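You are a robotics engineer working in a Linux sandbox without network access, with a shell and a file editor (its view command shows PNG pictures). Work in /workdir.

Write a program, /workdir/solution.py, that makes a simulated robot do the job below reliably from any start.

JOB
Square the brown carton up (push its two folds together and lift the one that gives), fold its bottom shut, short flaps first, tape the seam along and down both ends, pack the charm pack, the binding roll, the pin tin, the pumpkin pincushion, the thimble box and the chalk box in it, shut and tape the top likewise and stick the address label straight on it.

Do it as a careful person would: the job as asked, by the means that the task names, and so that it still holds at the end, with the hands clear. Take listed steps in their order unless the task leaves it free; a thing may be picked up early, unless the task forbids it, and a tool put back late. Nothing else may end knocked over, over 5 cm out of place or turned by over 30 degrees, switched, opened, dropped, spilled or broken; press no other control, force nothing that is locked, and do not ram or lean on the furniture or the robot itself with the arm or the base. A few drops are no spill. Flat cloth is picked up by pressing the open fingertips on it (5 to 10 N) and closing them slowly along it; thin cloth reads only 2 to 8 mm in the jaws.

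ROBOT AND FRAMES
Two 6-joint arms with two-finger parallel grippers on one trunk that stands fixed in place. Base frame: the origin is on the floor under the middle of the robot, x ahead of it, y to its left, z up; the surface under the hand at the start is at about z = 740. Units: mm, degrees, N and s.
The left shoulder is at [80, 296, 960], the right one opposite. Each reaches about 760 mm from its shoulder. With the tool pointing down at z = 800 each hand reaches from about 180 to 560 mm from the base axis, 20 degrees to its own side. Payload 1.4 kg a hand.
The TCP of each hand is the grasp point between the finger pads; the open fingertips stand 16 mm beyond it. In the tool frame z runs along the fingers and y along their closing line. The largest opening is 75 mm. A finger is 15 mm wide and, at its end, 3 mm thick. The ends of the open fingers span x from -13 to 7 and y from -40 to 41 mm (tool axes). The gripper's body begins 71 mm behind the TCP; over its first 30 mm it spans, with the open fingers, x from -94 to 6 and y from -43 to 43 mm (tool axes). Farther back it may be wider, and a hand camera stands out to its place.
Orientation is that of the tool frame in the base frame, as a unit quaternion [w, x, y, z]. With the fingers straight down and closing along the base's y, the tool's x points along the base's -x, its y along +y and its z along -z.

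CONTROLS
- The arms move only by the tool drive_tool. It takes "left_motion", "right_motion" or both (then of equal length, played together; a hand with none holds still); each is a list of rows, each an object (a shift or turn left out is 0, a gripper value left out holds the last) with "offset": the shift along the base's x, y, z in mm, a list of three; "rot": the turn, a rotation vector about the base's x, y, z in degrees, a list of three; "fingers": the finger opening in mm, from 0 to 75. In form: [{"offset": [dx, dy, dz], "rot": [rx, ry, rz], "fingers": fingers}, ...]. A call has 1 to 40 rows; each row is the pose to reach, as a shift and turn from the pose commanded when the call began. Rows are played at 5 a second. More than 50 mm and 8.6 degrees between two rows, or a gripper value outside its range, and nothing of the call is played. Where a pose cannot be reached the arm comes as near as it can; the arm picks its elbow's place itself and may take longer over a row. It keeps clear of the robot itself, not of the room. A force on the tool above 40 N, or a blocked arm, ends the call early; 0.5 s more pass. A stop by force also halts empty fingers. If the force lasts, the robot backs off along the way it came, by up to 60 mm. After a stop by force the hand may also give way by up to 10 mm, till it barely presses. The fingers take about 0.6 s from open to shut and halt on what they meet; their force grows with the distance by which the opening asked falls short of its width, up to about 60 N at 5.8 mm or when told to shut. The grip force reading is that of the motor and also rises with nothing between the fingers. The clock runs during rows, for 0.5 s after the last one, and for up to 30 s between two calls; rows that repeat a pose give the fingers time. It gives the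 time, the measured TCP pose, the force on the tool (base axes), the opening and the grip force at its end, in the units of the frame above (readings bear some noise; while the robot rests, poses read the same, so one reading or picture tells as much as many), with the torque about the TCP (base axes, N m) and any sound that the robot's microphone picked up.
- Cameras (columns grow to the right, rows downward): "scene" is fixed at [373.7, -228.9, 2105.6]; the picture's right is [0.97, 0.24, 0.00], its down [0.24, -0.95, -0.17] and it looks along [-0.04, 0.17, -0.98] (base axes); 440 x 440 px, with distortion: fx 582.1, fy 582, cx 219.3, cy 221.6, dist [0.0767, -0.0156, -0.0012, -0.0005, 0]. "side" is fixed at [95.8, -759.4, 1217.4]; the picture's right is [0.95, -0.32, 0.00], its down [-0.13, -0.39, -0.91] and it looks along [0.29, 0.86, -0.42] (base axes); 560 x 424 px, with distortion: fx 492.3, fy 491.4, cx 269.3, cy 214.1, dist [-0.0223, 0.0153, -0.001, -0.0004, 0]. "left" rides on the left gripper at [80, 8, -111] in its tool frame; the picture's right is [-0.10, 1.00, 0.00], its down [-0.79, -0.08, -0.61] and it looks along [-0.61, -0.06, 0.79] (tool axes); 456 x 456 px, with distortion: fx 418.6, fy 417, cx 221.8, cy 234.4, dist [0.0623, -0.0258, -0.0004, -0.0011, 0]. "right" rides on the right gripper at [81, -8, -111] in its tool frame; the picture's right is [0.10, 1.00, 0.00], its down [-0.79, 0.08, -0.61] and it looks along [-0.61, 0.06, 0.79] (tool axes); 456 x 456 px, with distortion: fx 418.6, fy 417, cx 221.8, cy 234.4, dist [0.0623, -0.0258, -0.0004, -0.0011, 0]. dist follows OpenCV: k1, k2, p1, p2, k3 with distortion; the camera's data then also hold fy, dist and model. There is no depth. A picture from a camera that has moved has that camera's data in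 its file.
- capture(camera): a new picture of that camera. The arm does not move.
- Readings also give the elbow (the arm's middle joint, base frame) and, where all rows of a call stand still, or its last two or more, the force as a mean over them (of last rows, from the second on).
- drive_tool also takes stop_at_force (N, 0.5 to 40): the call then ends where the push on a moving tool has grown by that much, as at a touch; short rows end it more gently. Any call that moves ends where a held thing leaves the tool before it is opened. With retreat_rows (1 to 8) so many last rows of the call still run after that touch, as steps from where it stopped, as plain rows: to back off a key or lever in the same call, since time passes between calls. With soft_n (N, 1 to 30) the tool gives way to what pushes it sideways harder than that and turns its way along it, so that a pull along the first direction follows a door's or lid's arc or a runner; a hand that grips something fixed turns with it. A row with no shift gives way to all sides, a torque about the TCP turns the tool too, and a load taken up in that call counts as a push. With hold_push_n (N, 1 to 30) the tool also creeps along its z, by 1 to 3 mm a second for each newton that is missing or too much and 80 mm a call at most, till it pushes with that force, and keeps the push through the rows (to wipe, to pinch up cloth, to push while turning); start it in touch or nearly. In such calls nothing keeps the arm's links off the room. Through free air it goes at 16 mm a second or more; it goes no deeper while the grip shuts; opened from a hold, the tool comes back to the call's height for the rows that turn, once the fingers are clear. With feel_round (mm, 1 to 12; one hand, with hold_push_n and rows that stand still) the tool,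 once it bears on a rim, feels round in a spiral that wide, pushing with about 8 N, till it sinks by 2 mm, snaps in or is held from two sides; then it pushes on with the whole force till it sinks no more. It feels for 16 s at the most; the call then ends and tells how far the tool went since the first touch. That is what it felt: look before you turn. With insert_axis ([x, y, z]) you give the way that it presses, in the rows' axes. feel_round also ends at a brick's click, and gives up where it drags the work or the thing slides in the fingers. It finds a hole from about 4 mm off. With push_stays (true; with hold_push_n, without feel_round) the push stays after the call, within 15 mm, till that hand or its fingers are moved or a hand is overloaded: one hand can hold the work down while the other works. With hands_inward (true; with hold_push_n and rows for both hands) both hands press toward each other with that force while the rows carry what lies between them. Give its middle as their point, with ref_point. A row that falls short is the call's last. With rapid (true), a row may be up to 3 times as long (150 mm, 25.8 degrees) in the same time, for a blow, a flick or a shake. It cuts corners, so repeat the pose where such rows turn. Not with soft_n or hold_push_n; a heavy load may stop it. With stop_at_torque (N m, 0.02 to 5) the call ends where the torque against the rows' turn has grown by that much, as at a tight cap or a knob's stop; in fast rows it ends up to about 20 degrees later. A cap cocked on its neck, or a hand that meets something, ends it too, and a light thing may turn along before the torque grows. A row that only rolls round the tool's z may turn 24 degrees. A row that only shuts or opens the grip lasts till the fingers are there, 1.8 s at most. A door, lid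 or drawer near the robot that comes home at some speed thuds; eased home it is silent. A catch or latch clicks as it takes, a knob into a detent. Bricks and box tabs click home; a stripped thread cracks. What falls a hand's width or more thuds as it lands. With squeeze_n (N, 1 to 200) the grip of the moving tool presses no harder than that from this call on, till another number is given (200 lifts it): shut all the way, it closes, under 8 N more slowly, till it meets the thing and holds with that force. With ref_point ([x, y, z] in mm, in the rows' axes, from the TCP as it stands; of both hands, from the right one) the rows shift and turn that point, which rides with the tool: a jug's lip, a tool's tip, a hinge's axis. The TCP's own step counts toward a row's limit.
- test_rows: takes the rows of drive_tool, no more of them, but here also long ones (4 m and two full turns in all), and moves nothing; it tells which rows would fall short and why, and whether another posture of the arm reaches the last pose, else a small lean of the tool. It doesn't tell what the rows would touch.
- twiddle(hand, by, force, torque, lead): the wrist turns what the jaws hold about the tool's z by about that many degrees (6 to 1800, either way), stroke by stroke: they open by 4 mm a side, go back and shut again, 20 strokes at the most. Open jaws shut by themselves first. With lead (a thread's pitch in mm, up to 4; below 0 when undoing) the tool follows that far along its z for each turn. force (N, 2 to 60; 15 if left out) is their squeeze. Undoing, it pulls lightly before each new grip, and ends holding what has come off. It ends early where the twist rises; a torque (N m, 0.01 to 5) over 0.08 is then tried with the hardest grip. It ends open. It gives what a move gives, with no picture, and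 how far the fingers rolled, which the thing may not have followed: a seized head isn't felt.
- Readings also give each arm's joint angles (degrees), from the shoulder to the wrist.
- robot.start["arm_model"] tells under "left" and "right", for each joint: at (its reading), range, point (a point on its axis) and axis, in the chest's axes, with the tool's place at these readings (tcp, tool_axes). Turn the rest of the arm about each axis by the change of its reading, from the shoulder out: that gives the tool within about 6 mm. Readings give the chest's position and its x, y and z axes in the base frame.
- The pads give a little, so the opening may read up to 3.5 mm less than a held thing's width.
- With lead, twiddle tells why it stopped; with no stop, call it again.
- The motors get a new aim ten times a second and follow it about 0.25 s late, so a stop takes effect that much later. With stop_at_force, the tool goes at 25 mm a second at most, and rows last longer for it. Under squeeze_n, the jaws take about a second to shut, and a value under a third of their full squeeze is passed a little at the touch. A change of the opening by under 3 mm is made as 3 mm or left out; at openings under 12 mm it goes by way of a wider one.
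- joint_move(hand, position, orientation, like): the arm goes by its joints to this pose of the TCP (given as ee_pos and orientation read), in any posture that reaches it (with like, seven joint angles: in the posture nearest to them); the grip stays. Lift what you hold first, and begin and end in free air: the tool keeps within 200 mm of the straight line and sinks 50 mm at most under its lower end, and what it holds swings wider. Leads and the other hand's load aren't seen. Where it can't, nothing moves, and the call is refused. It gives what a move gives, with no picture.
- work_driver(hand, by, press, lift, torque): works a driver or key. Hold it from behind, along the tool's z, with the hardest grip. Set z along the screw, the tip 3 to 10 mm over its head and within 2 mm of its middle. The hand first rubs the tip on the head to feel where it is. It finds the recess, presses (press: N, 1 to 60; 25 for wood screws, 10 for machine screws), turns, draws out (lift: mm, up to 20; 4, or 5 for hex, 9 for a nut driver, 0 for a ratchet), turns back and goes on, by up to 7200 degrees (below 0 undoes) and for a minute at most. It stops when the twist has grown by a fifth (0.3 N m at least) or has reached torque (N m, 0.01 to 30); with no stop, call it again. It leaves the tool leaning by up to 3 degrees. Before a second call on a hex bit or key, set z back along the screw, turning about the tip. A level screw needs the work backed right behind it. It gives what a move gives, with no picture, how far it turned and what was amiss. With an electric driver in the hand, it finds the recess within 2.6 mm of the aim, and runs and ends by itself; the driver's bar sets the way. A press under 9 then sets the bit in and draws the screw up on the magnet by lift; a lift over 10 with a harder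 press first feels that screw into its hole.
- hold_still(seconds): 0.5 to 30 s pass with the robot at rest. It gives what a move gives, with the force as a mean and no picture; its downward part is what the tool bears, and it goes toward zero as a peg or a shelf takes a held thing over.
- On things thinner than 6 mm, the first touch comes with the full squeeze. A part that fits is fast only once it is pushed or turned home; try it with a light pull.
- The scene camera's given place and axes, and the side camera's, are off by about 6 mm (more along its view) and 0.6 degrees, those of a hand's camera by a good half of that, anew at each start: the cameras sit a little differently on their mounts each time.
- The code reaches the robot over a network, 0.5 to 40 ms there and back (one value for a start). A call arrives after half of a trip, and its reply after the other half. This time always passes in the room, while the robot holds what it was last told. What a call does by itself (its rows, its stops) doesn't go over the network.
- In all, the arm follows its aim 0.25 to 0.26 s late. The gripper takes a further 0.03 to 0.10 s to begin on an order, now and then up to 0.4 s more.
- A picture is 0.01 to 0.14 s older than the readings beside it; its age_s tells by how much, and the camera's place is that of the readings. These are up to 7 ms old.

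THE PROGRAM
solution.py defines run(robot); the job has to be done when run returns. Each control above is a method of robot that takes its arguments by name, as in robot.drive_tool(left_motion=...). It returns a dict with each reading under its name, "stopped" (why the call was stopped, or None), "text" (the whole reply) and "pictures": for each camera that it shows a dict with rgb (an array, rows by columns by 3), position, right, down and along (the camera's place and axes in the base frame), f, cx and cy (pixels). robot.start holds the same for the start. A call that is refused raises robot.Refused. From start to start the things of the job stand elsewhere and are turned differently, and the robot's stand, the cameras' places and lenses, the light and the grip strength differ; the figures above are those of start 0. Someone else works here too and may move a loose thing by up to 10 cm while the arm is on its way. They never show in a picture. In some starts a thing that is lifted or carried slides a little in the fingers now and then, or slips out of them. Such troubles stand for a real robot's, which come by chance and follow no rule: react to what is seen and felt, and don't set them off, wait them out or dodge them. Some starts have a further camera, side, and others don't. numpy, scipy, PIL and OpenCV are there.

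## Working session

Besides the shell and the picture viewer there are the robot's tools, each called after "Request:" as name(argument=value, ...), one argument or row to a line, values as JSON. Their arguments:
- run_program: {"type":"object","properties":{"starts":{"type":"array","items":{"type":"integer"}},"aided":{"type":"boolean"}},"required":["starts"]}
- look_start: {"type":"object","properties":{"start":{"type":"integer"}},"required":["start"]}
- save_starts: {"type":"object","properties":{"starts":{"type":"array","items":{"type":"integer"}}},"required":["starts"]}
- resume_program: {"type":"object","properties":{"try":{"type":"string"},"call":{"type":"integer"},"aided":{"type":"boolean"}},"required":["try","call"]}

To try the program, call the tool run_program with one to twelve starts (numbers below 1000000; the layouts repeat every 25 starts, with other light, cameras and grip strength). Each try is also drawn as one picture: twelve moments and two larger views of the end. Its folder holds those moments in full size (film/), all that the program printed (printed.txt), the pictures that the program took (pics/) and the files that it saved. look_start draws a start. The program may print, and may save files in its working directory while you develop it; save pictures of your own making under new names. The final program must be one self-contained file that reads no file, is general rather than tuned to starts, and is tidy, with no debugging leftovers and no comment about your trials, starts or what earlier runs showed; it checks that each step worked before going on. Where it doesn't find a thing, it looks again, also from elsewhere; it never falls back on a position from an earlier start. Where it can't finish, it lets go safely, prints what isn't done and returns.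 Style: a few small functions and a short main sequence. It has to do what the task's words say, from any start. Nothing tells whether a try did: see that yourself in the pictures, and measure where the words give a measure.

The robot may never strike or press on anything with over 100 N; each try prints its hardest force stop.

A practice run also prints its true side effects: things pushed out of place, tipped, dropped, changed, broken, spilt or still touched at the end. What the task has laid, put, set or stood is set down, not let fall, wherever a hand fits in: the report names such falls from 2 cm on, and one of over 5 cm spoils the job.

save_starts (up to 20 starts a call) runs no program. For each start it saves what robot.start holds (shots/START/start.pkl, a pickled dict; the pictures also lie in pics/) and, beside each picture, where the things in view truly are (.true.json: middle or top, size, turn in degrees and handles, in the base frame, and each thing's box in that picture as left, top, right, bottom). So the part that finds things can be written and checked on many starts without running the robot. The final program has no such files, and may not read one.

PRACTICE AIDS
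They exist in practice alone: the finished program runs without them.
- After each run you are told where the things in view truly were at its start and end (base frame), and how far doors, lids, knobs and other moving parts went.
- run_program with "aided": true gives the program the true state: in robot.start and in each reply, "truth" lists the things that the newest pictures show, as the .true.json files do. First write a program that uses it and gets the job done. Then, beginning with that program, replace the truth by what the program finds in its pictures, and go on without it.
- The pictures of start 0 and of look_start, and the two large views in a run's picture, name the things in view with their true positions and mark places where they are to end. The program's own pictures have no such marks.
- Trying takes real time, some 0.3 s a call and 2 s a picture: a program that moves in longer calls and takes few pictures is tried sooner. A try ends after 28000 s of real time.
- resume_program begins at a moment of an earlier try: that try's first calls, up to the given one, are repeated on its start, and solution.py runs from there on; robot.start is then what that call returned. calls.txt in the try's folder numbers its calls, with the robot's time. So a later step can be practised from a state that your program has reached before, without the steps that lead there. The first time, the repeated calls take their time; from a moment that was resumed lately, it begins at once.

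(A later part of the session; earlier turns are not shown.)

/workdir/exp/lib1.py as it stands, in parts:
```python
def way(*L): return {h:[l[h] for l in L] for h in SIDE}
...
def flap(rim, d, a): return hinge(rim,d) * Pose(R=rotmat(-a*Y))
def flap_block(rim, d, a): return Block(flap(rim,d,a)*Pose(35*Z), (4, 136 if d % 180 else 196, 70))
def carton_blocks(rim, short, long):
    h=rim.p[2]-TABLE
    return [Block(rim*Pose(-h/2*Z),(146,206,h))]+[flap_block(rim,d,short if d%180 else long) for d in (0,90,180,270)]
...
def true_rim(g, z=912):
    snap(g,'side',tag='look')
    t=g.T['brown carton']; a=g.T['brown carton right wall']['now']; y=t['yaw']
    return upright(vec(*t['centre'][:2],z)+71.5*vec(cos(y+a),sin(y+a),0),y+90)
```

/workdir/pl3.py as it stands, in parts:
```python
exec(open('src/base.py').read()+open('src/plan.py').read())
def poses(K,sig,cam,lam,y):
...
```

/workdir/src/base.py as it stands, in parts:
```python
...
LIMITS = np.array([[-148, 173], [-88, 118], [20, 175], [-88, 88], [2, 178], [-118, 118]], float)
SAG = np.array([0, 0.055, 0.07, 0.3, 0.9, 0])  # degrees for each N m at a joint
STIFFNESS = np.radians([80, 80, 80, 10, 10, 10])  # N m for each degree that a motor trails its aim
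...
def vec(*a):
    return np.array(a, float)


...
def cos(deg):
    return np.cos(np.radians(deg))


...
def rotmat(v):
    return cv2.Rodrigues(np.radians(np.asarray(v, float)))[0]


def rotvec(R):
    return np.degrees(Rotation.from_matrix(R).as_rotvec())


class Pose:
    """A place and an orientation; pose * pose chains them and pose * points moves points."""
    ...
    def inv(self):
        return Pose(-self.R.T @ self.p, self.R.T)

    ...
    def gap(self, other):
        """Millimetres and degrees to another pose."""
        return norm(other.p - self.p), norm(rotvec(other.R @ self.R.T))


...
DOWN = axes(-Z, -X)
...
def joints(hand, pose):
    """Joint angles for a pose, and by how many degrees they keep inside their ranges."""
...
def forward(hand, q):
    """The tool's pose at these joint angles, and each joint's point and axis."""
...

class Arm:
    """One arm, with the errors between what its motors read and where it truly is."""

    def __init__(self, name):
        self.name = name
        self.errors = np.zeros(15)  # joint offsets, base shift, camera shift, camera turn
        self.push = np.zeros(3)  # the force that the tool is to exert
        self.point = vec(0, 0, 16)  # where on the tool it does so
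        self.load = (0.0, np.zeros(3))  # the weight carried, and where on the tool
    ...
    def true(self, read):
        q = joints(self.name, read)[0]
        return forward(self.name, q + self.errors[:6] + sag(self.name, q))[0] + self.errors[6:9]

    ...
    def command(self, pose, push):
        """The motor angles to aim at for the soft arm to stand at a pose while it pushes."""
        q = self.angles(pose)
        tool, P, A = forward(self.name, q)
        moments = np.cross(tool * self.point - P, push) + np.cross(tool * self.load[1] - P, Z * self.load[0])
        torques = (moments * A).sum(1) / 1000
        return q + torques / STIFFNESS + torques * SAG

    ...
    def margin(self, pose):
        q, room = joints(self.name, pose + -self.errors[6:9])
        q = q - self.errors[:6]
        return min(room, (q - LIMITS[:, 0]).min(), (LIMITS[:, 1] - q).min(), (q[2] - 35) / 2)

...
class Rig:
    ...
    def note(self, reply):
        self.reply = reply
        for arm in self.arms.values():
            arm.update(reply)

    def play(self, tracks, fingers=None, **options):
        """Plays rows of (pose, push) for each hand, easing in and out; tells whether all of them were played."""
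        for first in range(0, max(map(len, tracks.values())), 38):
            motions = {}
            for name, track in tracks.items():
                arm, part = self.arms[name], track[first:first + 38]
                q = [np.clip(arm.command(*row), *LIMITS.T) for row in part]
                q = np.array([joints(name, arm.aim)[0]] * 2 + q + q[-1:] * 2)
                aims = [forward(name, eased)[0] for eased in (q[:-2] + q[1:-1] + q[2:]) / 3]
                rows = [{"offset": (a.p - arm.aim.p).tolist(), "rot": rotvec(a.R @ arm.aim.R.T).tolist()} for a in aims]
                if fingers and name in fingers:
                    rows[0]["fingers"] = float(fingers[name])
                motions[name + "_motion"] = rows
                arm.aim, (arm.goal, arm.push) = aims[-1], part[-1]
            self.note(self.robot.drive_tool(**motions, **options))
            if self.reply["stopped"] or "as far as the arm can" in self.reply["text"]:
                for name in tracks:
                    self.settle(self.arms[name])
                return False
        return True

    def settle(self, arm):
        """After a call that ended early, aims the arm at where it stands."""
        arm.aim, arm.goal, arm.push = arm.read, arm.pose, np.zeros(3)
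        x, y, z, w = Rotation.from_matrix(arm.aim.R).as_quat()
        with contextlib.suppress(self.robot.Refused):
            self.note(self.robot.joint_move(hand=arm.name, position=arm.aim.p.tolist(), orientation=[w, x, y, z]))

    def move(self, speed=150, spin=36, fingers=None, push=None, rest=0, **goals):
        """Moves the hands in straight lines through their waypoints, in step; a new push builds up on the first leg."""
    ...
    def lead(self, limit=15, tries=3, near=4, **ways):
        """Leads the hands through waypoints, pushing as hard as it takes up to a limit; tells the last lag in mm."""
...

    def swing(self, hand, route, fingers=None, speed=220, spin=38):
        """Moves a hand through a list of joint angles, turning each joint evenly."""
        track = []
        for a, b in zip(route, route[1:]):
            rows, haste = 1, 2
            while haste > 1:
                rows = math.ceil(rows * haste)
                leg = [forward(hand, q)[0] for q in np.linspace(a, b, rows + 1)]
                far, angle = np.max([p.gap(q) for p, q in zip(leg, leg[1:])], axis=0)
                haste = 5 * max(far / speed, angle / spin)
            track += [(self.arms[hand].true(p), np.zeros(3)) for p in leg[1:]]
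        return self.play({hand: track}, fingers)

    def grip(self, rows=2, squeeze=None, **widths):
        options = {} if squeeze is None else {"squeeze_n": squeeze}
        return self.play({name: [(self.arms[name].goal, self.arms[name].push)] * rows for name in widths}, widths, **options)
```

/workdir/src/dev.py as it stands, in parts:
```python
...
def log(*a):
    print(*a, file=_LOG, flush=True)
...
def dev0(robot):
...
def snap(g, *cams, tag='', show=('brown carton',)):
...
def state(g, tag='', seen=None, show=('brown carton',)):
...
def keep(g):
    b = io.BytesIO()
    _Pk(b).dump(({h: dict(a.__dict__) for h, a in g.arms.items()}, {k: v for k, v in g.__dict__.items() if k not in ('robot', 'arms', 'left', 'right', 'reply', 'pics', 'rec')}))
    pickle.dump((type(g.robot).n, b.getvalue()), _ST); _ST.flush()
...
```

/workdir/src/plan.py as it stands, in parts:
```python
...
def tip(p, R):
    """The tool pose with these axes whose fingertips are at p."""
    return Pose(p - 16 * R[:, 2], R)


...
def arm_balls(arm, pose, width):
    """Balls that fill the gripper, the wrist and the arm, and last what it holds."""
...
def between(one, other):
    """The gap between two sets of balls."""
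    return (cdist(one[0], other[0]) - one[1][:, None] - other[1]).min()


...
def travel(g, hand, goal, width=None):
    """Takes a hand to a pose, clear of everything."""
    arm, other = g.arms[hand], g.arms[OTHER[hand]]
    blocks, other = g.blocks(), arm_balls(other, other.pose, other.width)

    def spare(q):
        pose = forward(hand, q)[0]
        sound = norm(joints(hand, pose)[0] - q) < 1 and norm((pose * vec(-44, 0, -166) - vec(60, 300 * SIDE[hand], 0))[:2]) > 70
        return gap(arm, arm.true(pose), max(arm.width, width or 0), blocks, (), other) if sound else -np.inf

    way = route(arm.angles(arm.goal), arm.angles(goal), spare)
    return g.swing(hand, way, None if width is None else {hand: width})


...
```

```bash
cd /workdir && ./lg; ./crop '*side' 150 40 300 300 1.2 4 2
```

```text
runs/032_start0/
#63 look l [325 260 906] e[0 0 0] F[0 0 0] w0 | r [469 -60 1024] e[-1 -1 1] F[-1 0 0] w35 
[402.8 -78.  912. ]
[np.float64(20.62092994164893), np.float64(36.86592105737872), np.float64(44.19067405799902)]
#66 gripped l [325 260 907] e[0 0 1] F[0 0 0] w0 | r [370 19 969] e[1 0 -1] F[-1 0 0] w3 carton[331 -88 861] y-77 t90
#67 g60 l [325 260 907] e[0 0 1] F[0 -1 0] w0 | r [378 -33 940] e[2 2 1] F[1 1 4] w3 carton[332 -89 861] y-78 t90 BW=94 FB=-2 LB=59 RW=85
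#69 let go l [325 260 907] e[0 0 1] F[0 0 0] w0 | r [373 -10 962] e[0 -2 -1] F[0 1 1] w30 carton[333 -91 861] y-77 t90 BW=95 FB=-1 LB=26
[np.float64(33.484513741772126), np.float64(28.162275045707858), np.float64(15.376900546040815)]
#73 gripped l [325 260 907] e[0 0 1] F[0 0 0] w0 | r [413 -179 970] e[-1 -1 0] F[0 0 0] w3 carton[332 -87 861] y-77 t90 RW=84
#74 g60 l [325 260 907] e[0 0 1] F[0 0 1] w0 | r [407 -125 941] e[0 0 2] F[-2 -4 4] w3 carton[332 -82 861] y-78 t90 BB=-3 LW=85 RB=58 RW=85
#76 let go l [325 260 907] e[0 0 1] F[0 0 0] w0 | r [410 -150 961] e[-1 2 -2] F[0 1 0] w30 BB=-1 BW=94 RB=26
#78 look l [325 260 907] e[0 0 1] F[0 0 1] w0 | r [387 -138 995] e[1 -1 -4] F[-1 0 -1] w30 
[402.9 -73.  912. ]
#81 a0 l [381 22 965] e[-1 3 -1] F[-1 2 -1] w0 | r [399 -121 967] e[0 -1 0] F[-1 0 0] w75 
#83 a42 l [383 9 956] e[-1 2 -2] F[-2 2 1] w0 | r [398 -110 961] e[1 -2 1] F[2 1 3] w75 carton[333 -82 861] y-78 t90 LB=43 RB=41
#86 a60 l [387 -1 946] e[1 2 -1] F[-2 5 4] w0 | r [397 -101 949] e[2 -2 0] F[0 -5 3] w75 carton[335 -83 861] y-78 t90 BW=93 LB=61 LW=86 RB=61 RW=86
  #87 drive_tool None ['right hand out of reach, approached as far as the arm can: row 4 (row 4: the arm would meet the other arm; short by 5.0 mm and 0.0 degrees)']
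#87 a80 l [391 -11 941] e[0 0 0] F[-2 5 4] w0 | r [396 -96 940] e[0 0 0] F[2 -3 5] w75 carton[335 -84 861] y-78 t90 LB=73 RB=74
#90 l98 l [391 -13 929] e[5 -11 11] F[0 1 6] w0 | r [393 -96 934] e[-3 1 -6] F[1 -3 1] w75 carton[334 -85 861] y-79 t90 BW=92 LB=85 LW=87 RB=83 RW=87
#93 slid l [387 -2 922] e[1 -1 4] F[-3 6 9] w0 | r [389 -88 927] e[-2 -10 -8] F[4 -9 -5] w74 carton[331 -84 861] y-79 t90 BW=90 LB=96 LW=89 RB=92 RW=89
#95 down l [387 3 922] e[1 5 4] F[-2 5 10] w0 | r [390 -75 922] e[0 1 0] F[4 -10 -3] w74 carton[333 -83 861] y-79 t90 LB=97 RB=99
#100 held l [369 38 978] e[-6 -11 -11] F[0 -1 1] w0 | r [394 -75 922] e[3 0 0] F[1 2 5] w74 carton[333 -93 861] y-79 t90 BW=92 LB=96 LW=87 RB=87 RW=87
10.347881818857815 [-0.1 -0.8 -0.5] [-0.8  0.4 -0.4]
#102 far0 l [469 7 961] e[4 -13 -9] F[3 0 0] w0 | r [390 -78 921] e[0 -2 -2] F[1 0 4] w75 carton[330 -96 861] y-79 t90 FT=3 LB=98 RB=88
#104 a15 l [452 17 970] e[0 0 0] F[-2 0 -2] w0 | r [382 -81 918] e[-8 -5 -5] F[-1 1 5] w75 carton[ 322 -105  861] y-75 t90 BB=3 BW=91 LB=102 LW=88 RW=88
#107 a30 l [440 15 968] e[0 1 1] F[4 1 0] w0 | r [378 -83 917] e[-12 -7 -6] F[-1 1 4] w75 carton[ 318 -110  861] y-73 t90 BB=5 LB=104 RB=89
#110 a45 l [426 12 957] e[-3 0 -3] F[5 0 0] w0 | r [374 -87 914] e[-16 -11 -9] F[-2 1 4] w75 carton[ 311 -122  861] y-68 t90 BB=3 BW=92 FT=2 LB=109 LW=87 RB=78 RW=87
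#113 a60 l [418 10 951] e[-2 0 1] F[2 0 1] w0 | r [373 -88 913] e[-17 -13 -10] F[-2 0 4] w75 carton[ 310 -127  861] y-65 t90 LB=110 RB=76
#114  l [418 10 951] e[-2 0 1] F[2 0 1] w0 | r [373 -88 913] e[-17 -13 -10] F[-2 0 4] w75 
```

View /workdir/v/a.png

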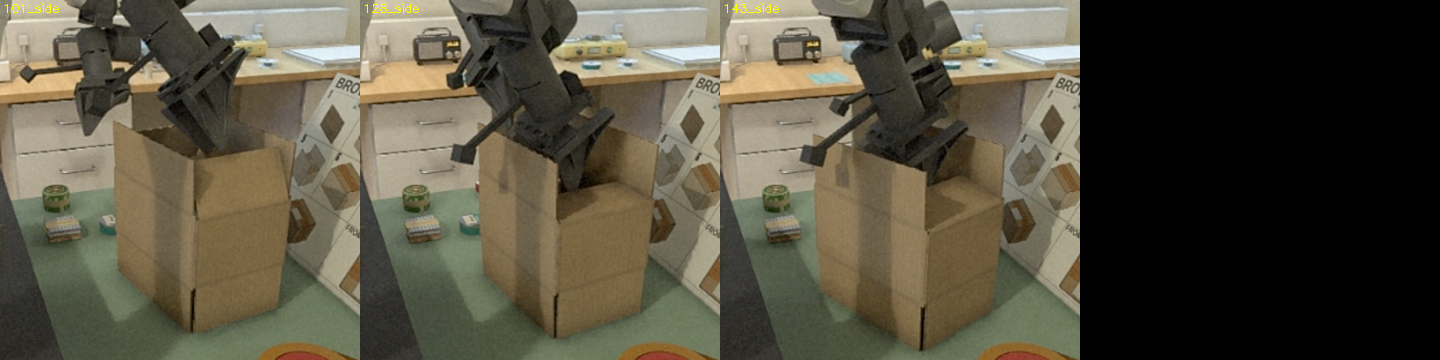

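```bash
cd /workdir
cat > exp/f7.py <<'E'
def run(robot):
    g = dev0(robot)
    rim=true_rim(g)
    RR=rim.R@rotmat(-30*Y)@DOWN
    RL=rim.R@rotmat(-85*Z)@rotmat(-62*Y)@DOWN
    def left(a): return tip(flap(rim,90,a)*vec(6,0,np.interp(a,(25,80),(45,30))),RL)
    def right(a,r=48): return tip(flap(rim,270,a)*vec(3,-5,r)+38*rim.R[:,1],RR)
    travel(g,'left',left(-15)+10*Z,0); travel(g,'right',right(0)+45*Z,75)
    g.move(left=[left(0),left(25)],right=[right(0),right(25)],speed=80); state(g,'a0')
    g.right.point=vec(0,-37,16)
    for a in(42,60,80):
        g.lead(left=[left(a)],right=[right(a)]); state(g,'a%d'%a)
    g.lead(left=[left(98)],near=2); state(g,'l98')
    g.lead(right=[right(80,62)],near=2); state(g,'slid')
    g.right.point=vec(0,0,16)
    g.lead(right=[right(90,63)],near=2); state(g,'down')
    g.move(left=left(98)+rim.R@vec(0,40,20)); g.lead(right=[right(90,63)],near=2); state(g,'held')
    g.things['carton']=carton_blocks(rim,90,0)
    R=rim.R@rotmat(-90*Z)@rotmat(-58*Y)@DOWN
    G=flap(rim,0,0).inv()*tip(flap(rim,0,0)*vec(0,74,48),R)
    def held(a): return flap(rim,0,a)*G
    o=arm_balls(g.right,g.right.pose,75)
    log([(g.left.margin(held(a)),between(arm_balls(g.left,held(a),3),o)) for a in (0,20,42)])
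    travel(g,'left',held(0)*Pose(-45*Z),40); g.move(left=held(0),speed=80); g.grip(left=0,squeeze=25); state(g,'gripped')
    g.play(dict(left=[(held(a),-4*Z) for a in np.linspace(0,42,9)])); snap(g,'side',tag='g42')
    g.left.point=G.inv()*vec(0,74,0)
    g.move(left=held(42),push=dict(left=-12*Z))
    g.move(right=g.right.goal+rim.R@vec(0,-15,95),speed=80); state(g,'out')
    RN=rim.R@rotmat(35*Z)@rotmat(-40*Y)@DOWN
    def near(a): return tip(flap(rim,180,a)*vec(6,0,48),RN)
    g.things['carton'][1]=flap_block(rim,0,42)
    travel(g,'right',near(-25),0); g.move(right=near(0),speed=80)
    for a in(15,30,50,70,90):
        g.lead(right=[near(a)]); state(g,'n%d'%a)
    g.move(right=near(90),push=dict(right=-14*Z)); snap(g,'side')
    g.play(dict(left=[(held(a),-1*Z) for a in np.linspace(42,18,6)])); g.grip(left=50)
    g.left.point=vec(0,25,16)
    def far(a): return tip(flap(rim,0,a)*vec(3,68,45)-26*rim.R[:,0],R)
    g.move(left=far(18))
    for a in(35,55,75,90):
        g.lead(left=[far(a)]); state(g,'f%d'%a)
    g.left.point=vec(0,0,16)
    g.move(left=far(90),push=dict(left=-18*Z)); state(g,'press')
    g.move(right=g.right.goal+60*Z); snap(g,'side',tag='shut')
    keep(g)
E
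./mk exp/lib1.py exp/f7.py @032:78
```

```text
runs/032_start0
```

Request:
resume_program(
  try="032_start0",
  call=78,
  aided=true,
)

```text
start 0: the program crashed; ended at 257 s after 49 calls; force stops 0; side effects: order carton front bottom is still touched; picture: runs/033_start0/film.png
truly, at the start (base frame, mm): brown carton middle [348.0, -25.0, 742.0], turned -90.0 degrees; charm pack middle [253.0, 155.0, 752.0], turned -90.0 degrees; brown carton inside top [303.0, -25.0, 813.0], turned -90.0 degrees; binding roll middle [266.0, 282.0, 759.0], turned 173.0 degrees; pin tin middle [343.0, 155.0, 750.0], turned -90.0 degrees; pumpkin pincushion middle [458.0, 222.0, 756.0], turned -61.0 degrees; thimble box middle [541.0, 300.0, 756.0], turned -100.0 degrees; chalk box middle [433.0, 312.0, 750.0], turned -172.0 degrees; address label middle [531.0, 205.0, 815.0], turned -90.0 degrees; brown carton left bottom flap middle [266.0, 5.0, 748.0], turned to 0.0 degrees (shut 90.0, open 0.0); brown carton front bottom flap middle [262.0, -25.0, 742.0], turned to 0.0 degrees (shut 90.0, open 0.0); brown carton left wall middle [348.0, 5.0, 748.0], turned to 2.0 degrees (shut 90.0, open 0.0); brown carton back bottom flap middle [262.0, -165.0, 751.0], turned to 0.0 degrees (shut 90.0, open 0.0); brown carton left top flap middle [430.0, 5.0, 748.0], turned to 0.0 degrees (shut 90.0, open 0.0); brown carton back wall middle [348.0, -165.0, 751.0], turned to 178.0 degrees (shut 90.0, open 0.0); brown carton front top flap middle [434.0, -25.0, 742.0], turned to 0.0 degrees (shut 90.0, open 0.0)
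truly, at the end (base frame, mm): brown carton middle [313.0, 22.0, 861.0], turned -79.0 degrees; charm pack middle [253.0, 161.0, 752.0], turned -90.0 degrees; brown carton inside top [384.0, 36.0, 906.0], turned -79.0 degrees; binding roll middle [266.0, 282.0, 759.0], turned 173.0 degrees; pin tin middle [343.0, 155.0, 750.0], turned -90.0 degrees; pumpkin pincushion middle [458.0, 222.0, 756.0], turned -61.0 degrees; thimble box middle [541.0, 300.0, 756.0], turned -100.0 degrees; chalk box middle [433.0, 312.0, 750.0], turned -172.0 degrees; address label middle [531.0, 205.0, 815.0], turned -90.0 degrees; brown carton right wall middle [404.0, -75.0, 862.0], turned to 81.5 degrees (shut 90.0, open 0.0); brown carton right bottom flap middle [403.0, -58.0, 940.0], turned to 28.2 degrees (shut 90.0, open 0.0); brown carton right top flap middle [403.0, -75.0, 779.0], turned to 0.0 degrees (shut 90.0, open 0.0); brown carton front bottom flap middle [312.0, 22.0, 948.0], turned to -1.4 degrees (shut 90.0, open 0.0); brown carton left top flap middle [367.0, 125.0, 779.0], turned to 1.3 degrees (shut 90.0, open 0.0); brown carton front top flap middle [313.0, 22.0, 775.0], turned to 0.0 degrees (shut 90.0, open 0.0); brown carton back wall middle [457.0, 28.0, 862.0], turned to 98.5 degrees (shut 90.0, open 0.0)
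truly, parts that move: brown carton left bottom flap turns from 90 (shut) to 0 (open) degrees: 0 at the start, 0 to 59.4 on the way, 26.4 at the end; brown carton front bottom flap turns from 90 (shut) to 0 (open) degrees: 0 at the start, -2.9 to 0 on the way, -1.4 at the end; brown carton left wall turns from 90 (shut) to 0 (open) degrees: 2 at the start, 2 to 85.4 on the way, 81.7 at the end; brown carton back bottom flap turns from 90 (shut) to 0 (open) degrees: 0 at the start, -3.5 to 0 on the way, -2 at the end; brown carton left top flap turns from 90 (shut) to 0 (open) degrees: 0 at the start, 0 to 1.3 on the way, 1.3 at the end; brown carton back wall turns from 90 (shut) to 0 (open) degrees: 178 at the start, 92.1 to 178 on the way, 98.5 at the end; brown carton front top flap turns from 90 (shut) to 0 (open) degrees: 0 at the start, 0 to 1.7 on the way, 0 at the end; brown carton right bottom flap turns from 90 (shut) to 0 (open) degrees: -0 at the start, -0 to 58.7 on the way, 28.2 at the end
Traceback (most recent call last):
  File "solution.py", line 584, in run
    g.play(dict(left=[(held(a),-1*Z) for a in np.linspace(42,18,6)])); g.grip(left=50)
    ~~~~~~^^^^^^^^^^^^^^^^^^^^^^^^^^^^^^^^^^^^^^^^^^^^^^^^^^^^^^^^^^^
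  File "solution.py", line 234, in play
    self.note(self.robot.drive_tool(**motions, **options))
              ~~~~~~~~~~~~~~~~~~~~~^^^^^^^^^^^^^^^^^^^^^^
  File "solution.py", line 438, in call
    r = f(**kw); P.n += 1
Refused: row 1 steps farther than a row can; nothing moved
```

```bash
cd /workdir && ./lg; ./crop '*side' 150 40 300 300 1.2 4 2
```

```text
runs/033_start0/
#79 look l [325 260 907] e[-51 217 -91] F[0 0 1] w0 | r [387 -138 995] e[1 -1 -4] F[-1 0 -1] w30 
#82 a0 l [330 245 870] e[-51 219 -89] F[-2 0 0] w0 | r [400 -121 968] e[0 -1 1] F[-2 -1 -1] w75 
#85 a42 l [336 217 872] e[-47 200 -78] F[0 -1 0] w0 | r [397 -107 958] e[0 1 -1] F[1 1 1] w75 carton[330 -64 861] y-77 t90 BW=98 LW=81 RB=29 RW=81
#88 a60 l [337 213 861] e[-46 201 -77] F[0 -1 0] w0 | r [395 -98 948] e[0 0 0] F[0 -2 2] w75 carton[329 -51 861] y-77 t90 LW=82 RW=82
#91 a80 l [337 212 849] e[-47 201 -77] F[0 0 0] w0 | r [392 -91 931] e[-1 1 -2] F[1 0 2] w75 carton[328 -32 861] y-76 t90 LW=81 RB=28 RW=81
#94 l98 l [337 210 839] e[-47 201 -78] F[1 0 0] w0 | r [392 -90 931] e[-2 1 -2] F[-1 -1 1] w75 
#97 slid l [337 210 839] e[-48 201 -78] F[1 0 0] w0 | r [391 -78 935] e[0 1 0] F[0 0 0] w75 carton[327 -18 861] y-77 t90
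#100 down l [337 210 839] e[-48 201 -78] F[0 1 1] w0 | r [392 -76 927] e[2 -1 2] F[-2 -1 4] w75 carton[327 -17 861] y-77 t90
#104 held l [327 265 851] e[-49 217 -87] F[0 -1 1] w0 | r [392 -76 927] e[2 0 2] F[-1 -1 6] w75 carton[328 -17 861] y-77 t90 LB=26
[(np.float64(34.35168499874532), np.float64(27.383098236458117)), (np.float64(43.25498320269582), np.float64(20.19883885726454)), (np.float64(35.93809608890689), np.float64(18.634714496412577))]
#107 gripped l [404 247 879] e[-50 220 -90] F[0 1 0] w0 | r [392 -76 927] e[2 0 2] F[0 -1 6] w75 
#109 g42 l [344 249 822] e[-74 230 -132] F[2 0 -1] w0 | r [392 -76 927] e[2 0 2] F[0 0 6] w75 
#111 out l [306 277 759] e[-111 258 -194] F[0 0 10] w0 | r [393 -90 1018] e[0 1 -1] F[-2 -1 -2] w75 carton[326 -16 861] y-77 t90
#116 n15 l [306 277 759] e[-111 258 -195] F[0 -2 11] w0 | r [344 -87 985] e[11 7 13] F[1 0 15] w0 carton[322  -9 861] y-78 t90 RB=27
#119 n30 l [306 277 760] e[-111 257 -194] F[0 1 11] w0 | r [334 -96 953] e[-10 -4 -16] F[-2 -2 -2] w0 carton[304   1 861] y-82 t90 BW=94 RW=85
#120 n50 l [306 277 760] e[-111 257 -194] F[1 -1 10] w0 | r [359 -87 962] e[0 1 2] F[-1 -1 0] w0 carton[307   5 861] y-81 t90 BW=97 LB=26 RW=82
#123 n70 l [306 277 760] e[-111 257 -194] F[0 0 12] w0 | r [369 -87 945] e[1 -1 -1] F[0 -1 1] w0 carton[311  11 861] y-80 t90 BW=98 RB=30 RW=81
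#124 n90 l [306 277 760] e[-111 257 -194] F[-1 1 11] w0 | r [373 -84 932] e[0 2 2] F[-1 0 2] w0 carton[314  21 861] y-79 t90 BB=-2
#126  l [306 277 760] e[-111 257 -194] F[0 0 11] w0 | r [335 -110 887] e[-38 -24 -43] F[1 -1 8] w0 carton[313  22 861] y-79 t90 RB=28
```

View /workdir/v/a.png

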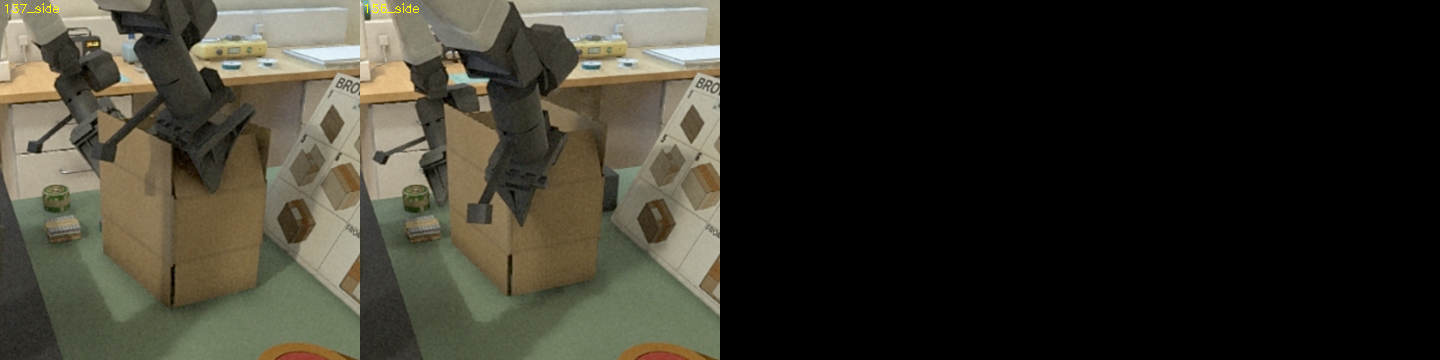

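```bash
cd /workdir && python - <<'E'
s=open('src/base.py').read()
s=s.replace("""            motions = {}
""","""            motions, ends = {}, {}
""").replace("""                arm.aim, (arm.goal, arm.push) = aims[-1], part[-1]
            self.note(self.robot.drive_tool(**motions, **options))
""","""                ends[arm] = aims[-1], *part[-1]
            self.note(self.robot.drive_tool(**motions, **options))
            for arm, end in ends.items():
                arm.aim, arm.goal, arm.push = end
""")
open('src/base.py','w').write(s)
m=open('mk').read().replace("r,c=a[1:].split(':');","r,c,*k=a[1:].split(':');").replace("S[int(c)]","S[int((k or [c])[0])]"); open('mk','w').write(m)
f=open('exp/f7.py').read().replace("rim=true_rim(g)\n","rim=true_rim(g); g.things['carton']=carton_blocks(rim,26,0)\n"); open('exp/f7.py','w').write(f)
E
./mk exp/lib1.py exp/f7.py @032:78:77
```

```text
runs/032_start0
```

Request:
resume_program(
  try="032_start0",
  call=78,
  aided=true,
)

```text
start 0: the program crashed; ended at 258 s after 50 calls; force stops 0; side effects: order carton back bottom is still touched; order carton front bottom is still touched; picture: runs/034_start0/film.png
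truly, at the start (base frame, mm): brown carton middle [348.0, -25.0, 742.0], turned -90.0 degrees; charm pack middle [253.0, 155.0, 752.0], turned -90.0 degrees; brown carton inside top [303.0, -25.0, 813.0], turned -90.0 degrees; binding roll middle [266.0, 282.0, 759.0], turned 173.0 degrees; pin tin middle [343.0, 155.0, 750.0], turned -90.0 degrees; pumpkin pincushion middle [458.0, 222.0, 756.0], turned -61.0 degrees; thimble box middle [541.0, 300.0, 756.0], turned -100.0 degrees; chalk box middle [433.0, 312.0, 750.0], turned -172.0 degrees; address label middle [531.0, 205.0, 815.0], turned -90.0 degrees; brown carton left bottom flap middle [266.0, 5.0, 748.0], turned to 0.0 degrees (shut 90.0, open 0.0); brown carton front bottom flap middle [262.0, -25.0, 742.0], turned to 0.0 degrees (shut 90.0, open 0.0); brown carton left wall middle [348.0, 5.0, 748.0], turned to 2.0 degrees (shut 90.0, open 0.0); brown carton back bottom flap middle [262.0, -165.0, 751.0], turned to 0.0 degrees (shut 90.0, open 0.0); brown carton left top flap middle [430.0, 5.0, 748.0], turned to 0.0 degrees (shut 90.0, open 0.0); brown carton back wall middle [348.0, -165.0, 751.0], turned to 178.0 degrees (shut 90.0, open 0.0); brown carton front top flap middle [434.0, -25.0, 742.0], turned to 0.0 degrees (shut 90.0, open 0.0)
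truly, at the end (base frame, mm): brown carton middle [320.0, -80.0, 860.0], turned -78.0 degrees; charm pack middle [253.0, 161.0, 752.0], turned -90.0 degrees; binding roll middle [266.0, 282.0, 759.0], turned 173.0 degrees; pin tin middle [343.0, 155.0, 750.0], turned -90.0 degrees; pumpkin pincushion middle [458.0, 222.0, 756.0], turned -61.0 degrees; thimble box middle [541.0, 300.0, 756.0], turned -100.0 degrees; chalk box middle [433.0, 312.0, 750.0], turned -172.0 degrees; address label middle [531.0, 205.0, 815.0], turned -90.0 degrees; brown carton back bottom flap middle [437.0, -57.0, 938.0], turned to 42.1 degrees (shut 90.0, open 0.0); brown carton left bottom flap middle [377.0, -1.0, 909.0], turned to 86.9 degrees (shut 90.0, open 0.0); brown carton front bottom flap middle [344.0, -75.0, 936.0], turned to 44.8 degrees (shut 90.0, open 0.0); brown carton right bottom flap middle [404.0, -131.0, 909.0], turned to 86.7 degrees (shut 90.0, open 0.0); brown carton left wall middle [370.0, 34.0, 861.0], turned to 89.2 degrees (shut 90.0, open 0.0); brown carton back wall middle [461.0, -52.0, 861.0], turned to 90.8 degrees (shut 90.0, open 0.0); brown carton right wall middle [411.0, -166.0, 861.0], turned to 89.2 degrees (shut 90.0, open 0.0); brown carton left top flap middle [370.0, 33.0, 778.0], turned to 1.3 degrees (shut 90.0, open 0.0)
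truly, parts that move: brown carton left bottom flap turns from 90 (shut) to 0 (open) degrees: 0 at the start, 0 to 113.8 on the way, 86.9 at the end; brown carton front bottom flap turns from 90 (shut) to 0 (open) degrees: 0 at the start, -17.5 to 44.8 on the way, 44.8 at the end; brown carton left wall turns from 90 (shut) to 0 (open) degrees: 2 at the start, 2 to 89.2 on the way, 89.2 at the end; brown carton back bottom flap turns from 90 (shut) to 0 (open) degrees: 0 at the start, -2 to 44.2 on the way, 42.1 at the end; brown carton left top flap turns from 90 (shut) to 0 (open) degrees: 0 at the start, 0 to 1.3 on the way, 1.3 at the end; brown carton back wall turns from 90 (shut) to 0 (open) degrees: 178 at the start, 90.8 to 178 on the way, 90.8 at the end; brown carton front top flap turns from 90 (shut) to 0 (open) degrees: 0 at the start, -0.2 to 0.8 on the way, 0.8 at the end; brown carton right bottom flap turns from 90 (shut) to 0 (open) degrees: 26.2 at the start, 26.2 to 94.1 on the way, 86.7 at the end
Traceback (most recent call last):
  File "solution.py", line 586, in run
    g.play(dict(left=[(held(a),-1*Z) for a in np.linspace(42,18,6)])); g.grip(left=50)
    ~~~~~~^^^^^^^^^^^^^^^^^^^^^^^^^^^^^^^^^^^^^^^^^^^^^^^^^^^^^^^^^^^
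  File "solution.py", line 234, in play
    self.note(self.robot.drive_tool(**motions, **options))
              ~~~~~~~~~~~~~~~~~~~~~^^^^^^^^^^^^^^^^^^^^^^
  File "solution.py", line 440, in call
    r = f(**kw); P.n += 1
Refused: row 1 steps farther than a row can; nothing moved
```

```bash
cd /workdir && ./lg; ./crop '*side' 150 40 300 300 1.2 4 2
```

```text
runs/034_start0/
#79 look l [325 260 907] e[0 0 1] F[0 0 1] w0 | r [387 -138 995] e[1 -1 -4] F[-1 0 -1] w30 
#82 a0 l [380 27 958] e[0 1 -1] F[-1 1 0] w0 | r [399 -120 967] e[-1 0 1] F[1 -2 0] w75 
#85 a42 l [383 17 951] e[0 0 1] F[-1 2 3] w0 | r [398 -109 958] e[1 -1 -1] F[-1 -3 -1] w75 carton[333 -82 861] y-78 t90 LB=40 RB=44
#88 a60 l [386 10 943] e[2 -2 5] F[-2 2 5] w0 | r [397 -101 950] e[2 -2 2] F[2 -4 4] w75 carton[335 -82 861] y-79 t90 BB=-2 LB=56 RB=59
#91 a80 l [384 10 929] e[0 -2 3] F[2 0 5] w0 | r [392 -85 934] e[-2 7 1] F[-1 -1 5] w75 BB=-1 BW=92 LB=81 LW=87 RB=85 RW=87
#94 l98 l [381 9 912] e[-3 0 -6] F[0 -2 4] w0 | r [392 -85 934] e[-2 7 1] F[0 0 3] w75 LB=113 RB=86
#97 slid l [380 10 911] e[-4 1 -7] F[-1 -1 4] w0 | r [390 -78 934] e[-1 0 -2] F[0 -1 1] w75 carton[334 -79 861] y-79 t90
#99 down l [380 11 910] e[-4 1 -7] F[0 -2 3] w0 | r [390 -77 926] e[0 -1 1] F[0 -2 3] w75 RB=93
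#101 held l [375 48 935] e[0 -1 -2] F[0 0 -1] w0 | r [391 -75 926] e[1 1 1] F[2 2 4] w75 carton[335 -76 861] y-78 t90 LB=92
[(np.float64(34.35168499874532), np.float64(26.562321584574725)), (np.float64(43.25498320269582), np.float64(19.643043870013543)), (np.float64(35.93809608890689), np.float64(17.616074345374322))]
#104 gripped l [458 29 969] e[4 2 1] F[1 1 0] w3 | r [390 -74 926] e[0 2 1] F[2 0 4] w75 carton[334 -76 861] y-78 t90 BB=2
#106 g42 l [420 21 953] e[3 2 -1] F[2 -1 5] w3 | r [390 -74 926] e[0 2 1] F[1 0 3] w75 BB=43 RB=94
#108 out l [415 20 948] e[-2 1 -6] F[3 -2 12] w3 | r [394 -90 1017] e[1 0 -3] F[-2 -1 -4] w75 carton[333 -76 861] y-78 t90 BB=44 LB=83 RB=88
#113 n15 l [414 20 948] e[-3 0 -6] F[1 -1 12] w3 | r [343 -88 983] e[10 6 11] F[2 -1 13] w0 carton[331 -76 861] y-78 t90
#116 n30 l [414 20 948] e[-4 0 -6] F[1 0 12] w3 | r [340 -91 963] e[-5 1 -6] F[1 0 11] w0 carton[331 -77 861] y-78 t90 FB=-17
#119 n50 l [414 20 948] e[-3 0 -6] F[2 -1 12] w3 | r [363 -87 966] e[4 1 6] F[-2 -1 16] w0 
#122 n70 l [415 22 947] e[-2 2 -7] F[0 1 13] w3 | r [384 -81 962] e[16 5 15] F[1 -1 17] w0 carton[333 -77 861] y-78 t90 BW=91 FB=18 LB=84 LW=88 RB=87 RW=88
#125 n90 l [405 22 944] e[-12 2 -10] F[-6 5 18] w3 | r [392 -80 944] e[18 5 14] F[9 -1 16] w0 carton[320 -80 860] y-78 t90 BB=42 BW=90 FB=41 LB=86 LW=89 RB=86 RW=89
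#127  l [405 22 944] e[-12 2 -10] F[-5 4 17] w3 | r [397 -79 944] e[24 6 14] F[7 3 13] w0 FB=44
```

View /workdir/v/a.png

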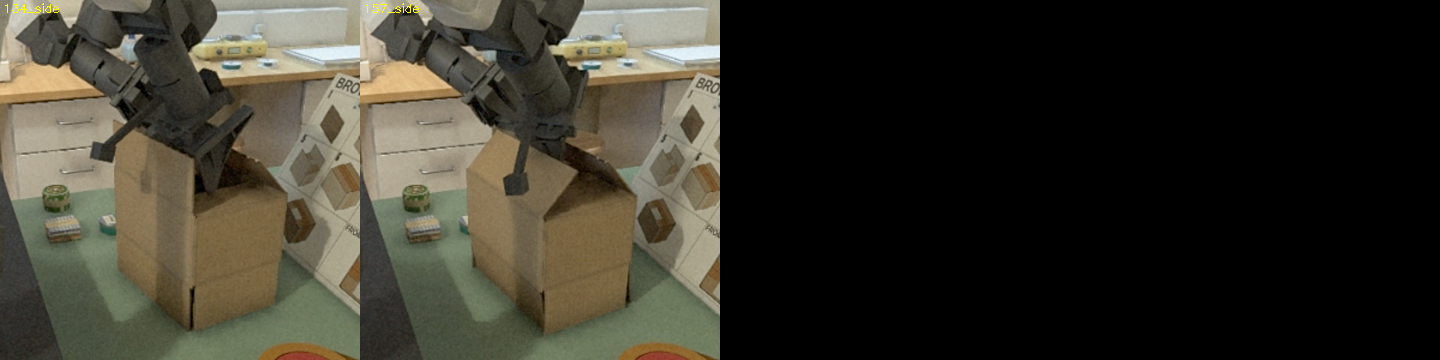

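```bash
cd /workdir && python - <<'E'
s=open('src/base.py').read()
a=s.index("    def play("); b=s.index("    def settle(")
s=s[:a]+'''    def play(self, tracks, fingers=None, **options):
        """Plays a list of (pose, push) for each hand, easing in and out; tells whether all of it was played."""
        arms = [self.arms[name] for name in tracks]
        stations = [[joints(arm.name, arm.aim)[0]] + [arm.command(*row) for row in tracks[arm.name]] for arm in arms]
        stations = np.array(stations).swapaxes(0, 1)
        steps = [stations[0]] + [q for a, b in zip(stations, stations[1:]) for q in subdivide(list(tracks), a, b)]
        for first in range(0, len(steps) - 1, 38):
            q = np.pad(steps[first:first + 39], ((1, 2), (0, 0), (0, 0)), "edge")
            aims = [[forward(name, a)[0] for a in (q[:-2, k] + q[1:-1, k] + q[2:, k]) / 3] for k, name in enumerate(tracks)]
            for arm, poses in zip(arms, aims):
                rows = [{"offset": (a.p - arm.aim.p).tolist(), "rot": rotvec(a.R @ arm.aim.R.T).tolist()} for a in poses]
                if fingers and arm.name in fingers:
                    rows[0]["fingers"] = float(fingers[arm.name])
                options[arm.name + "_motion"] = rows
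            self.note(self.robot.drive_tool(**options))
            if self.reply["stopped"] or "as far as the arm can" in self.reply["text"]:
                for arm in arms:
                    self.settle(arm)
                return False
            for arm, poses in zip(arms, aims):
                arm.aim, (arm.goal, arm.push) = poses[-1], tracks[arm.name][-1]
        return True

'''+s[b:]
a=s.index("    def swing("); b=s.index("    def grip(")
s=s[:a]+s[b:]
s=s.replace('''class Arm:''','''def subdivide(hands, a, b):
    """Even steps between two sets of joint angles, each short enough for one row."""
    count, haste = 0.5, 2
    while haste > 1:
        count = math.ceil(count * haste)
        steps = np.linspace(a, b, count + 1)
        ways = [[forward(hand, q[k])[0] for q in steps] for k, hand in enumerate(hands)]
        haste = np.max([p.gap(q) / vec(44, 7.6) for way in ways for p, q in zip(way, way[1:])])
    return steps[1:]


class Arm:''')
s=s.replace("return q + torques / STIFFNESS + torques * SAG","return np.clip(q + torques / STIFFNESS + torques * SAG, *LIMITS.T)")
open('src/base.py','w').write(s)
p=open('src/plan.py').read()
p=p.replace("return g.swing(hand, way, None if width is None else {hand: width})","return g.play({hand: [(arm.true(forward(hand, q)[0]), 0 * Z) for q in way[1:]]}, None if width is None else {hand: width})")
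open('src/plan.py','w').write(p)
E
cat > exp/f8.py <<'E'
def run(robot):
    g = dev0(robot)
    rim=true_rim(g)
    R=rim.R@rotmat(-90*Z)@rotmat(-58*Y)@DOWN
    RR=rim.R@rotmat(20*Z)@rotmat(-30*Y)@DOWN
    def spot(d,a,up=0): return tip(flap(rim,d,a)*vec(4,-25*cos(d),45)+up*Z,RR)
    def take_over(d):
        g.move(right=spot(d,42,55),fingers=dict(right=0)); g.move(right=spot(d,42),speed=60); g.move(right=spot(d,42),push=dict(right=-3*Z)); state(g,'touch')
        g.move(left=g.left.goal); g.grip(left=20); state(g,'open')
        g.move(left=g.left.goal*Pose(-50*Z),speed=80); state(g,'gone')
        for a in(58,75,91):
            g.lead(right=[spot(d,a)]); state(g,'n%d'%a)
        g.move(right=[spot(d,75),spot(d,50),spot(d,42,80)],speed=80); state(g,'up')
    take_over(0)
    g.move(right=g.right.goal+rim.R@vec(-50,-40,0))
    rim=true_rim(g)
    G=flap(rim,180,0).inv()*tip(flap(rim,180,0)*vec(0,-74,48),R)
    def held(a): return flap(rim,180,a)*G
    g.left.point=vec(0,0,16)
    g.things['carton']=carton_blocks(rim,90,0); g.things['carton'][1]=flap_block(rim,0,45)
    travel(g,'left',held(0)*Pose(-45*Z),40); g.move(left=held(0),speed=80); g.grip(left=0,squeeze=25); state(g,'gripped')
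    g.play(dict(left=[(held(a),-4*Z) for a in np.linspace(0,44,9)])); snap(g,'side',tag='g42')
    take_over(180)
    g.move(right=g.right.goal+rim.R@vec(-50,-120,0))
    rim=true_rim(g)
    R=rim.R@rotmat(-85*Z)@rotmat(-50*Y)@DOWN
    def both(z): return tip(rim*vec(0,72,z),R)
    g.things['carton']=carton_blocks(rim,90,45)
    travel(g,'left',both(65),62)
    g.move(left=both(45))
    for z in (30,15,3): g.lead(left=[both(z)],limit=22,near=2); state(g,'z%d'%z)
    snap(g,'side',tag='shut')
    keep(g)
E
./mk exp/lib1.py exp/f8.py @034:108
```

```text
runs/034_start0
```

Request:
resume_program(
  try="034_start0",
  call=108,
  aided=true,
)

```text
start 0: the program ran to its end; ended at 304 s after 47 calls; force stops 0; side effects: order carton left bottom is still touched; order carton front bottom is still touched; picture: runs/035_start0/film.png
truly, at the start (base frame, mm): brown carton middle [348.0, -25.0, 742.0], turned -90.0 degrees; charm pack middle [253.0, 155.0, 752.0], turned -90.0 degrees; brown carton inside top [303.0, -25.0, 813.0], turned -90.0 degrees; binding roll middle [266.0, 282.0, 759.0], turned 173.0 degrees; pin tin middle [343.0, 155.0, 750.0], turned -90.0 degrees; pumpkin pincushion middle [458.0, 222.0, 756.0], turned -61.0 degrees; thimble box middle [541.0, 300.0, 756.0], turned -100.0 degrees; chalk box middle [433.0, 312.0, 750.0], turned -172.0 degrees; address label middle [531.0, 205.0, 815.0], turned -90.0 degrees; brown carton left bottom flap middle [266.0, 5.0, 748.0], turned to 0.0 degrees (shut 90.0, open 0.0); brown carton front bottom flap middle [262.0, -25.0, 742.0], turned to 0.0 degrees (shut 90.0, open 0.0); brown carton left wall middle [348.0, 5.0, 748.0], turned to 2.0 degrees (shut 90.0, open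 0.0); brown carton back bottom flap middle [262.0, -165.0, 751.0], turned to 0.0 degrees (shut 90.0, open 0.0); brown carton left top flap middle [430.0, 5.0, 748.0], turned to 0.0 degrees (shut 90.0, open 0.0); brown carton back wall middle [348.0, -165.0, 751.0], turned to 178.0 degrees (shut 90.0, open 0.0); brown carton front top flap middle [434.0, -25.0, 742.0], turned to 0.0 degrees (shut 90.0, open 0.0)
truly, at the end (base frame, mm): brown carton middle [331.0, 11.0, 861.0], turned -63.0 degrees; charm pack middle [253.0, 161.0, 752.0], turned -90.0 degrees; brown carton inside top [392.0, 41.0, 910.0], turned -63.0 degrees; binding roll middle [266.0, 282.0, 759.0], turned 173.0 degrees; pin tin middle [338.0, 162.0, 750.0], turned -97.0 degrees; pumpkin pincushion middle [458.0, 222.0, 756.0], turned -61.0 degrees; thimble box middle [541.0, 300.0, 756.0], turned -100.0 degrees; chalk box middle [433.0, 312.0, 750.0], turned -172.0 degrees; address label middle [531.0, 205.0, 815.0], turned -90.0 degrees; brown carton left bottom flap middle [362.0, 106.0, 901.0], turned to 108.9 degrees (shut 90.0, open 0.0); brown carton left wall middle [348.0, 137.0, 866.0], turned to 92.6 degrees (shut 90.0, open 0.0); brown carton front bottom flap middle [326.0, 8.0, 947.0], turned to 0.3 degrees (shut 90.0, open 0.0); brown carton back bottom flap middle [442.0, 74.0, 955.0], turned to 16.4 degrees (shut 90.0, open 0.0); brown carton back wall middle [456.0, 81.0, 871.0], turned to 87.4 degrees (shut 90.0, open 0.0); brown carton right bottom flap middle [419.0, -18.0, 924.0], turned to 70.6 degrees (shut 90.0, open 0.0); brown carton left top flap middle [352.0, 139.0, 784.0], turned to 0.1 degrees (shut 90.0, open 0.0)
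truly, parts that move: brown carton left bottom flap turns from 90 (shut) to 0 (open) degrees: 0 at the start, 0 to 113.8 on the way, 108.9 at the end; brown carton front bottom flap turns from 90 (shut) to 0 (open) degrees: 0 at the start, -1.6 to 15.8 on the way, 0.3 at the end; brown carton left wall turns from 90 (shut) to 0 (open) degrees: 2 at the start, 2 to 92.6 on the way, 92.6 at the end; brown carton back bottom flap turns from 90 (shut) to 0 (open) degrees: 0 at the start, -2 to 44.2 on the way, 16.4 at the end; brown carton left top flap turns from 90 (shut) to 0 (open) degrees: 0 at the start, -0.6 to 1.3 on the way, 0.1 at the end; brown carton back wall turns from 90 (shut) to 0 (open) degrees: 178 at the start, 87.4 to 178 on the way, 87.4 at the end; brown carton front top flap turns from 90 (shut) to 0 (open) degrees: 0 at the start, -0.2 to 2 on the way, 2 at the end; brown carton right bottom flap turns from 90 (shut) to 0 (open) degrees: 26.2 at the start, 26.2 to 94.1 on the way, 70.6 at the end
```

```bash
cd /workdir && ./lg; ./crop '*side' 150 40 300 300 1.1 4 2
```

```text
runs/035_start0/
#109 look l [415 20 948] e[-2 1 -6] F[3 -2 12] w3 | r [394 -90 1017] e[1 0 -3] F[-2 -1 -4] w75 
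#112 touch l [415 20 948] e[-3 0 -6] F[2 0 12] w3 | r [448 -84 962] e[3 0 0] F[-4 -1 1] w0 carton[333 -77 861] y-78 t90
#114 open l [417 19 956] e[0 0 2] F[0 -1 1] w20 | r [446 -84 962] e[1 0 0] F[0 0 2] w0 carton[319 -77 861] y-80 t90 BB=31 LB=80
#115 gone l [392 57 973] e[1 0 0] F[0 0 -2] w20 | r [444 -85 961] e[-1 -1 -1] F[1 0 2] w0 carton[308 -79 861] y-79 t90 BB=26 BT=-1 LB=78
#117 n58 l [391 57 973] e[0 0 0] F[0 -1 0] w20 | r [439 -85 955] e[2 1 2] F[1 -1 4] w0 carton[301 -80 861] y-80 t90 BB=27
#120 n75 l [391 57 973] e[0 0 0] F[0 0 0] w20 | r [415 -96 924] e[-15 -8 -18] F[1 -1 2] w0 carton[261 -78 861] y-86 t90 BB=26
#122 n91 l [392 57 973] e[1 0 0] F[1 0 1] w20 | r [426 -87 927] e[-1 1 -2] F[-1 -1 3] w0 carton[266 -74 862] y-85 t90 BB=25 LB=77
#123 up l [392 57 973] e[1 0 0] F[0 -1 -2] w20 | r [444 -84 1042] e[-1 0 0] F[-1 0 -1] w0 carton[266 -74 861] y-85 t90 BB=23 FB=-1 LB=76 RB=87
#125 look l [392 57 973] e[1 0 0] F[0 -1 0] w20 | r [406 -132 1041] e[2 2 -1] F[3 1 1] w0 RW=87
#128 gripped l [258 9 968] e[0 0 -1] F[0 0 0] w3 | r [406 -132 1041] e[2 2 -1] F[0 1 1] w0 carton[272 -74 862] y-79 t90 BB=22
#130 g42 l [327 7 976] e[30 -6 23] F[0 2 13] w7 | r [406 -132 1041] e[2 2 -1] F[1 0 1] w0 carton[321 -81 879] y-76 t99 BB=13 BW=90 FB=13 LB=77 LW=89 RB=77 RW=89
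#133 touch l [325 7 975] e[28 -6 21] F[0 2 11] w7 | r [283 -109 954] e[-7 -5 -8] F[-1 -3 -2] w0 carton[318 -81 878] y-76 t99 BB=14 FB=15 LB=78 RB=78
#135 open l [306 10 962] e[9 -3 8] F[0 0 3] w19 | r [282 -110 954] e[-7 -5 -8] F[-1 0 0] w0 carton[305 -74 863] y-83 t91 BB=15 FB=14
#136 gone l [313 55 976] e[5 -2 0] F[0 -1 -2] w18 | r [282 -109 954] e[-7 -5 -8] F[1 -1 0] w0 carton[292 -31 878] y-92 t96 FB=10
#138 n58 l [313 54 976] e[5 -2 0] F[0 -1 0] w18 | r [297 -102 952] e[-1 1 -1] F[-1 0 1] w0 carton[299 -32 878] y-86 t97
#139 n75 l [313 54 977] e[5 -2 0] F[0 0 0] w18 | r [305 -103 943] e[0 0 1] F[-2 1 1] w0 carton[304 -33 878] y-82 t97
#142 n91 l [316 57 971] e[8 1 -6] F[1 -2 -2] w19 | r [311 -98 932] e[4 4 3] F[-2 1 5] w0 carton[314 -27 869] y-81 t92 FB=12
#143 up l [315 56 973] e[7 0 -4] F[1 0 0] w18 | r [289 -104 1041] e[0 0 -1] F[-1 0 -1] w0 carton[314 -31 873] y-78 t95 BW=90 FB=11
#145 look l [314 56 973] e[6 0 -3] F[1 0 0] w18 | r [251 -227 1042] e[1 1 0] F[-1 0 0] w0 
#148 z30 l [364 66 952] e[-2 0 0] F[0 0 1] w62 | r [251 -227 1042] e[1 2 0] F[0 0 1] w0 carton[312   7 859] y-93 t78 RW=89
#151 z15 l [366 65 939] e[0 -1 1] F[1 -1 3] w62 | r [251 -227 1042] e[1 1 0] F[0 0 0] w0 carton[311   7 859] y-94 t79 BB=16 BW=87 FB=-1 LB=94 LW=92 RB=71 RW=92
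#154 z3 l [352 75 909] e[-14 9 -16] F[0 -1 2] w62 | r [251 -227 1042] e[1 1 0] F[0 0 0] w0 carton[331  11 861] y-63 t86 FT=2 LB=108 RB=70
#155 shut l [352 75 909] e[-14 9 -16] F[0 -1 2] w62 | r [251 -227 1042] e[1 1 0] F[0 0 0] w0 
```

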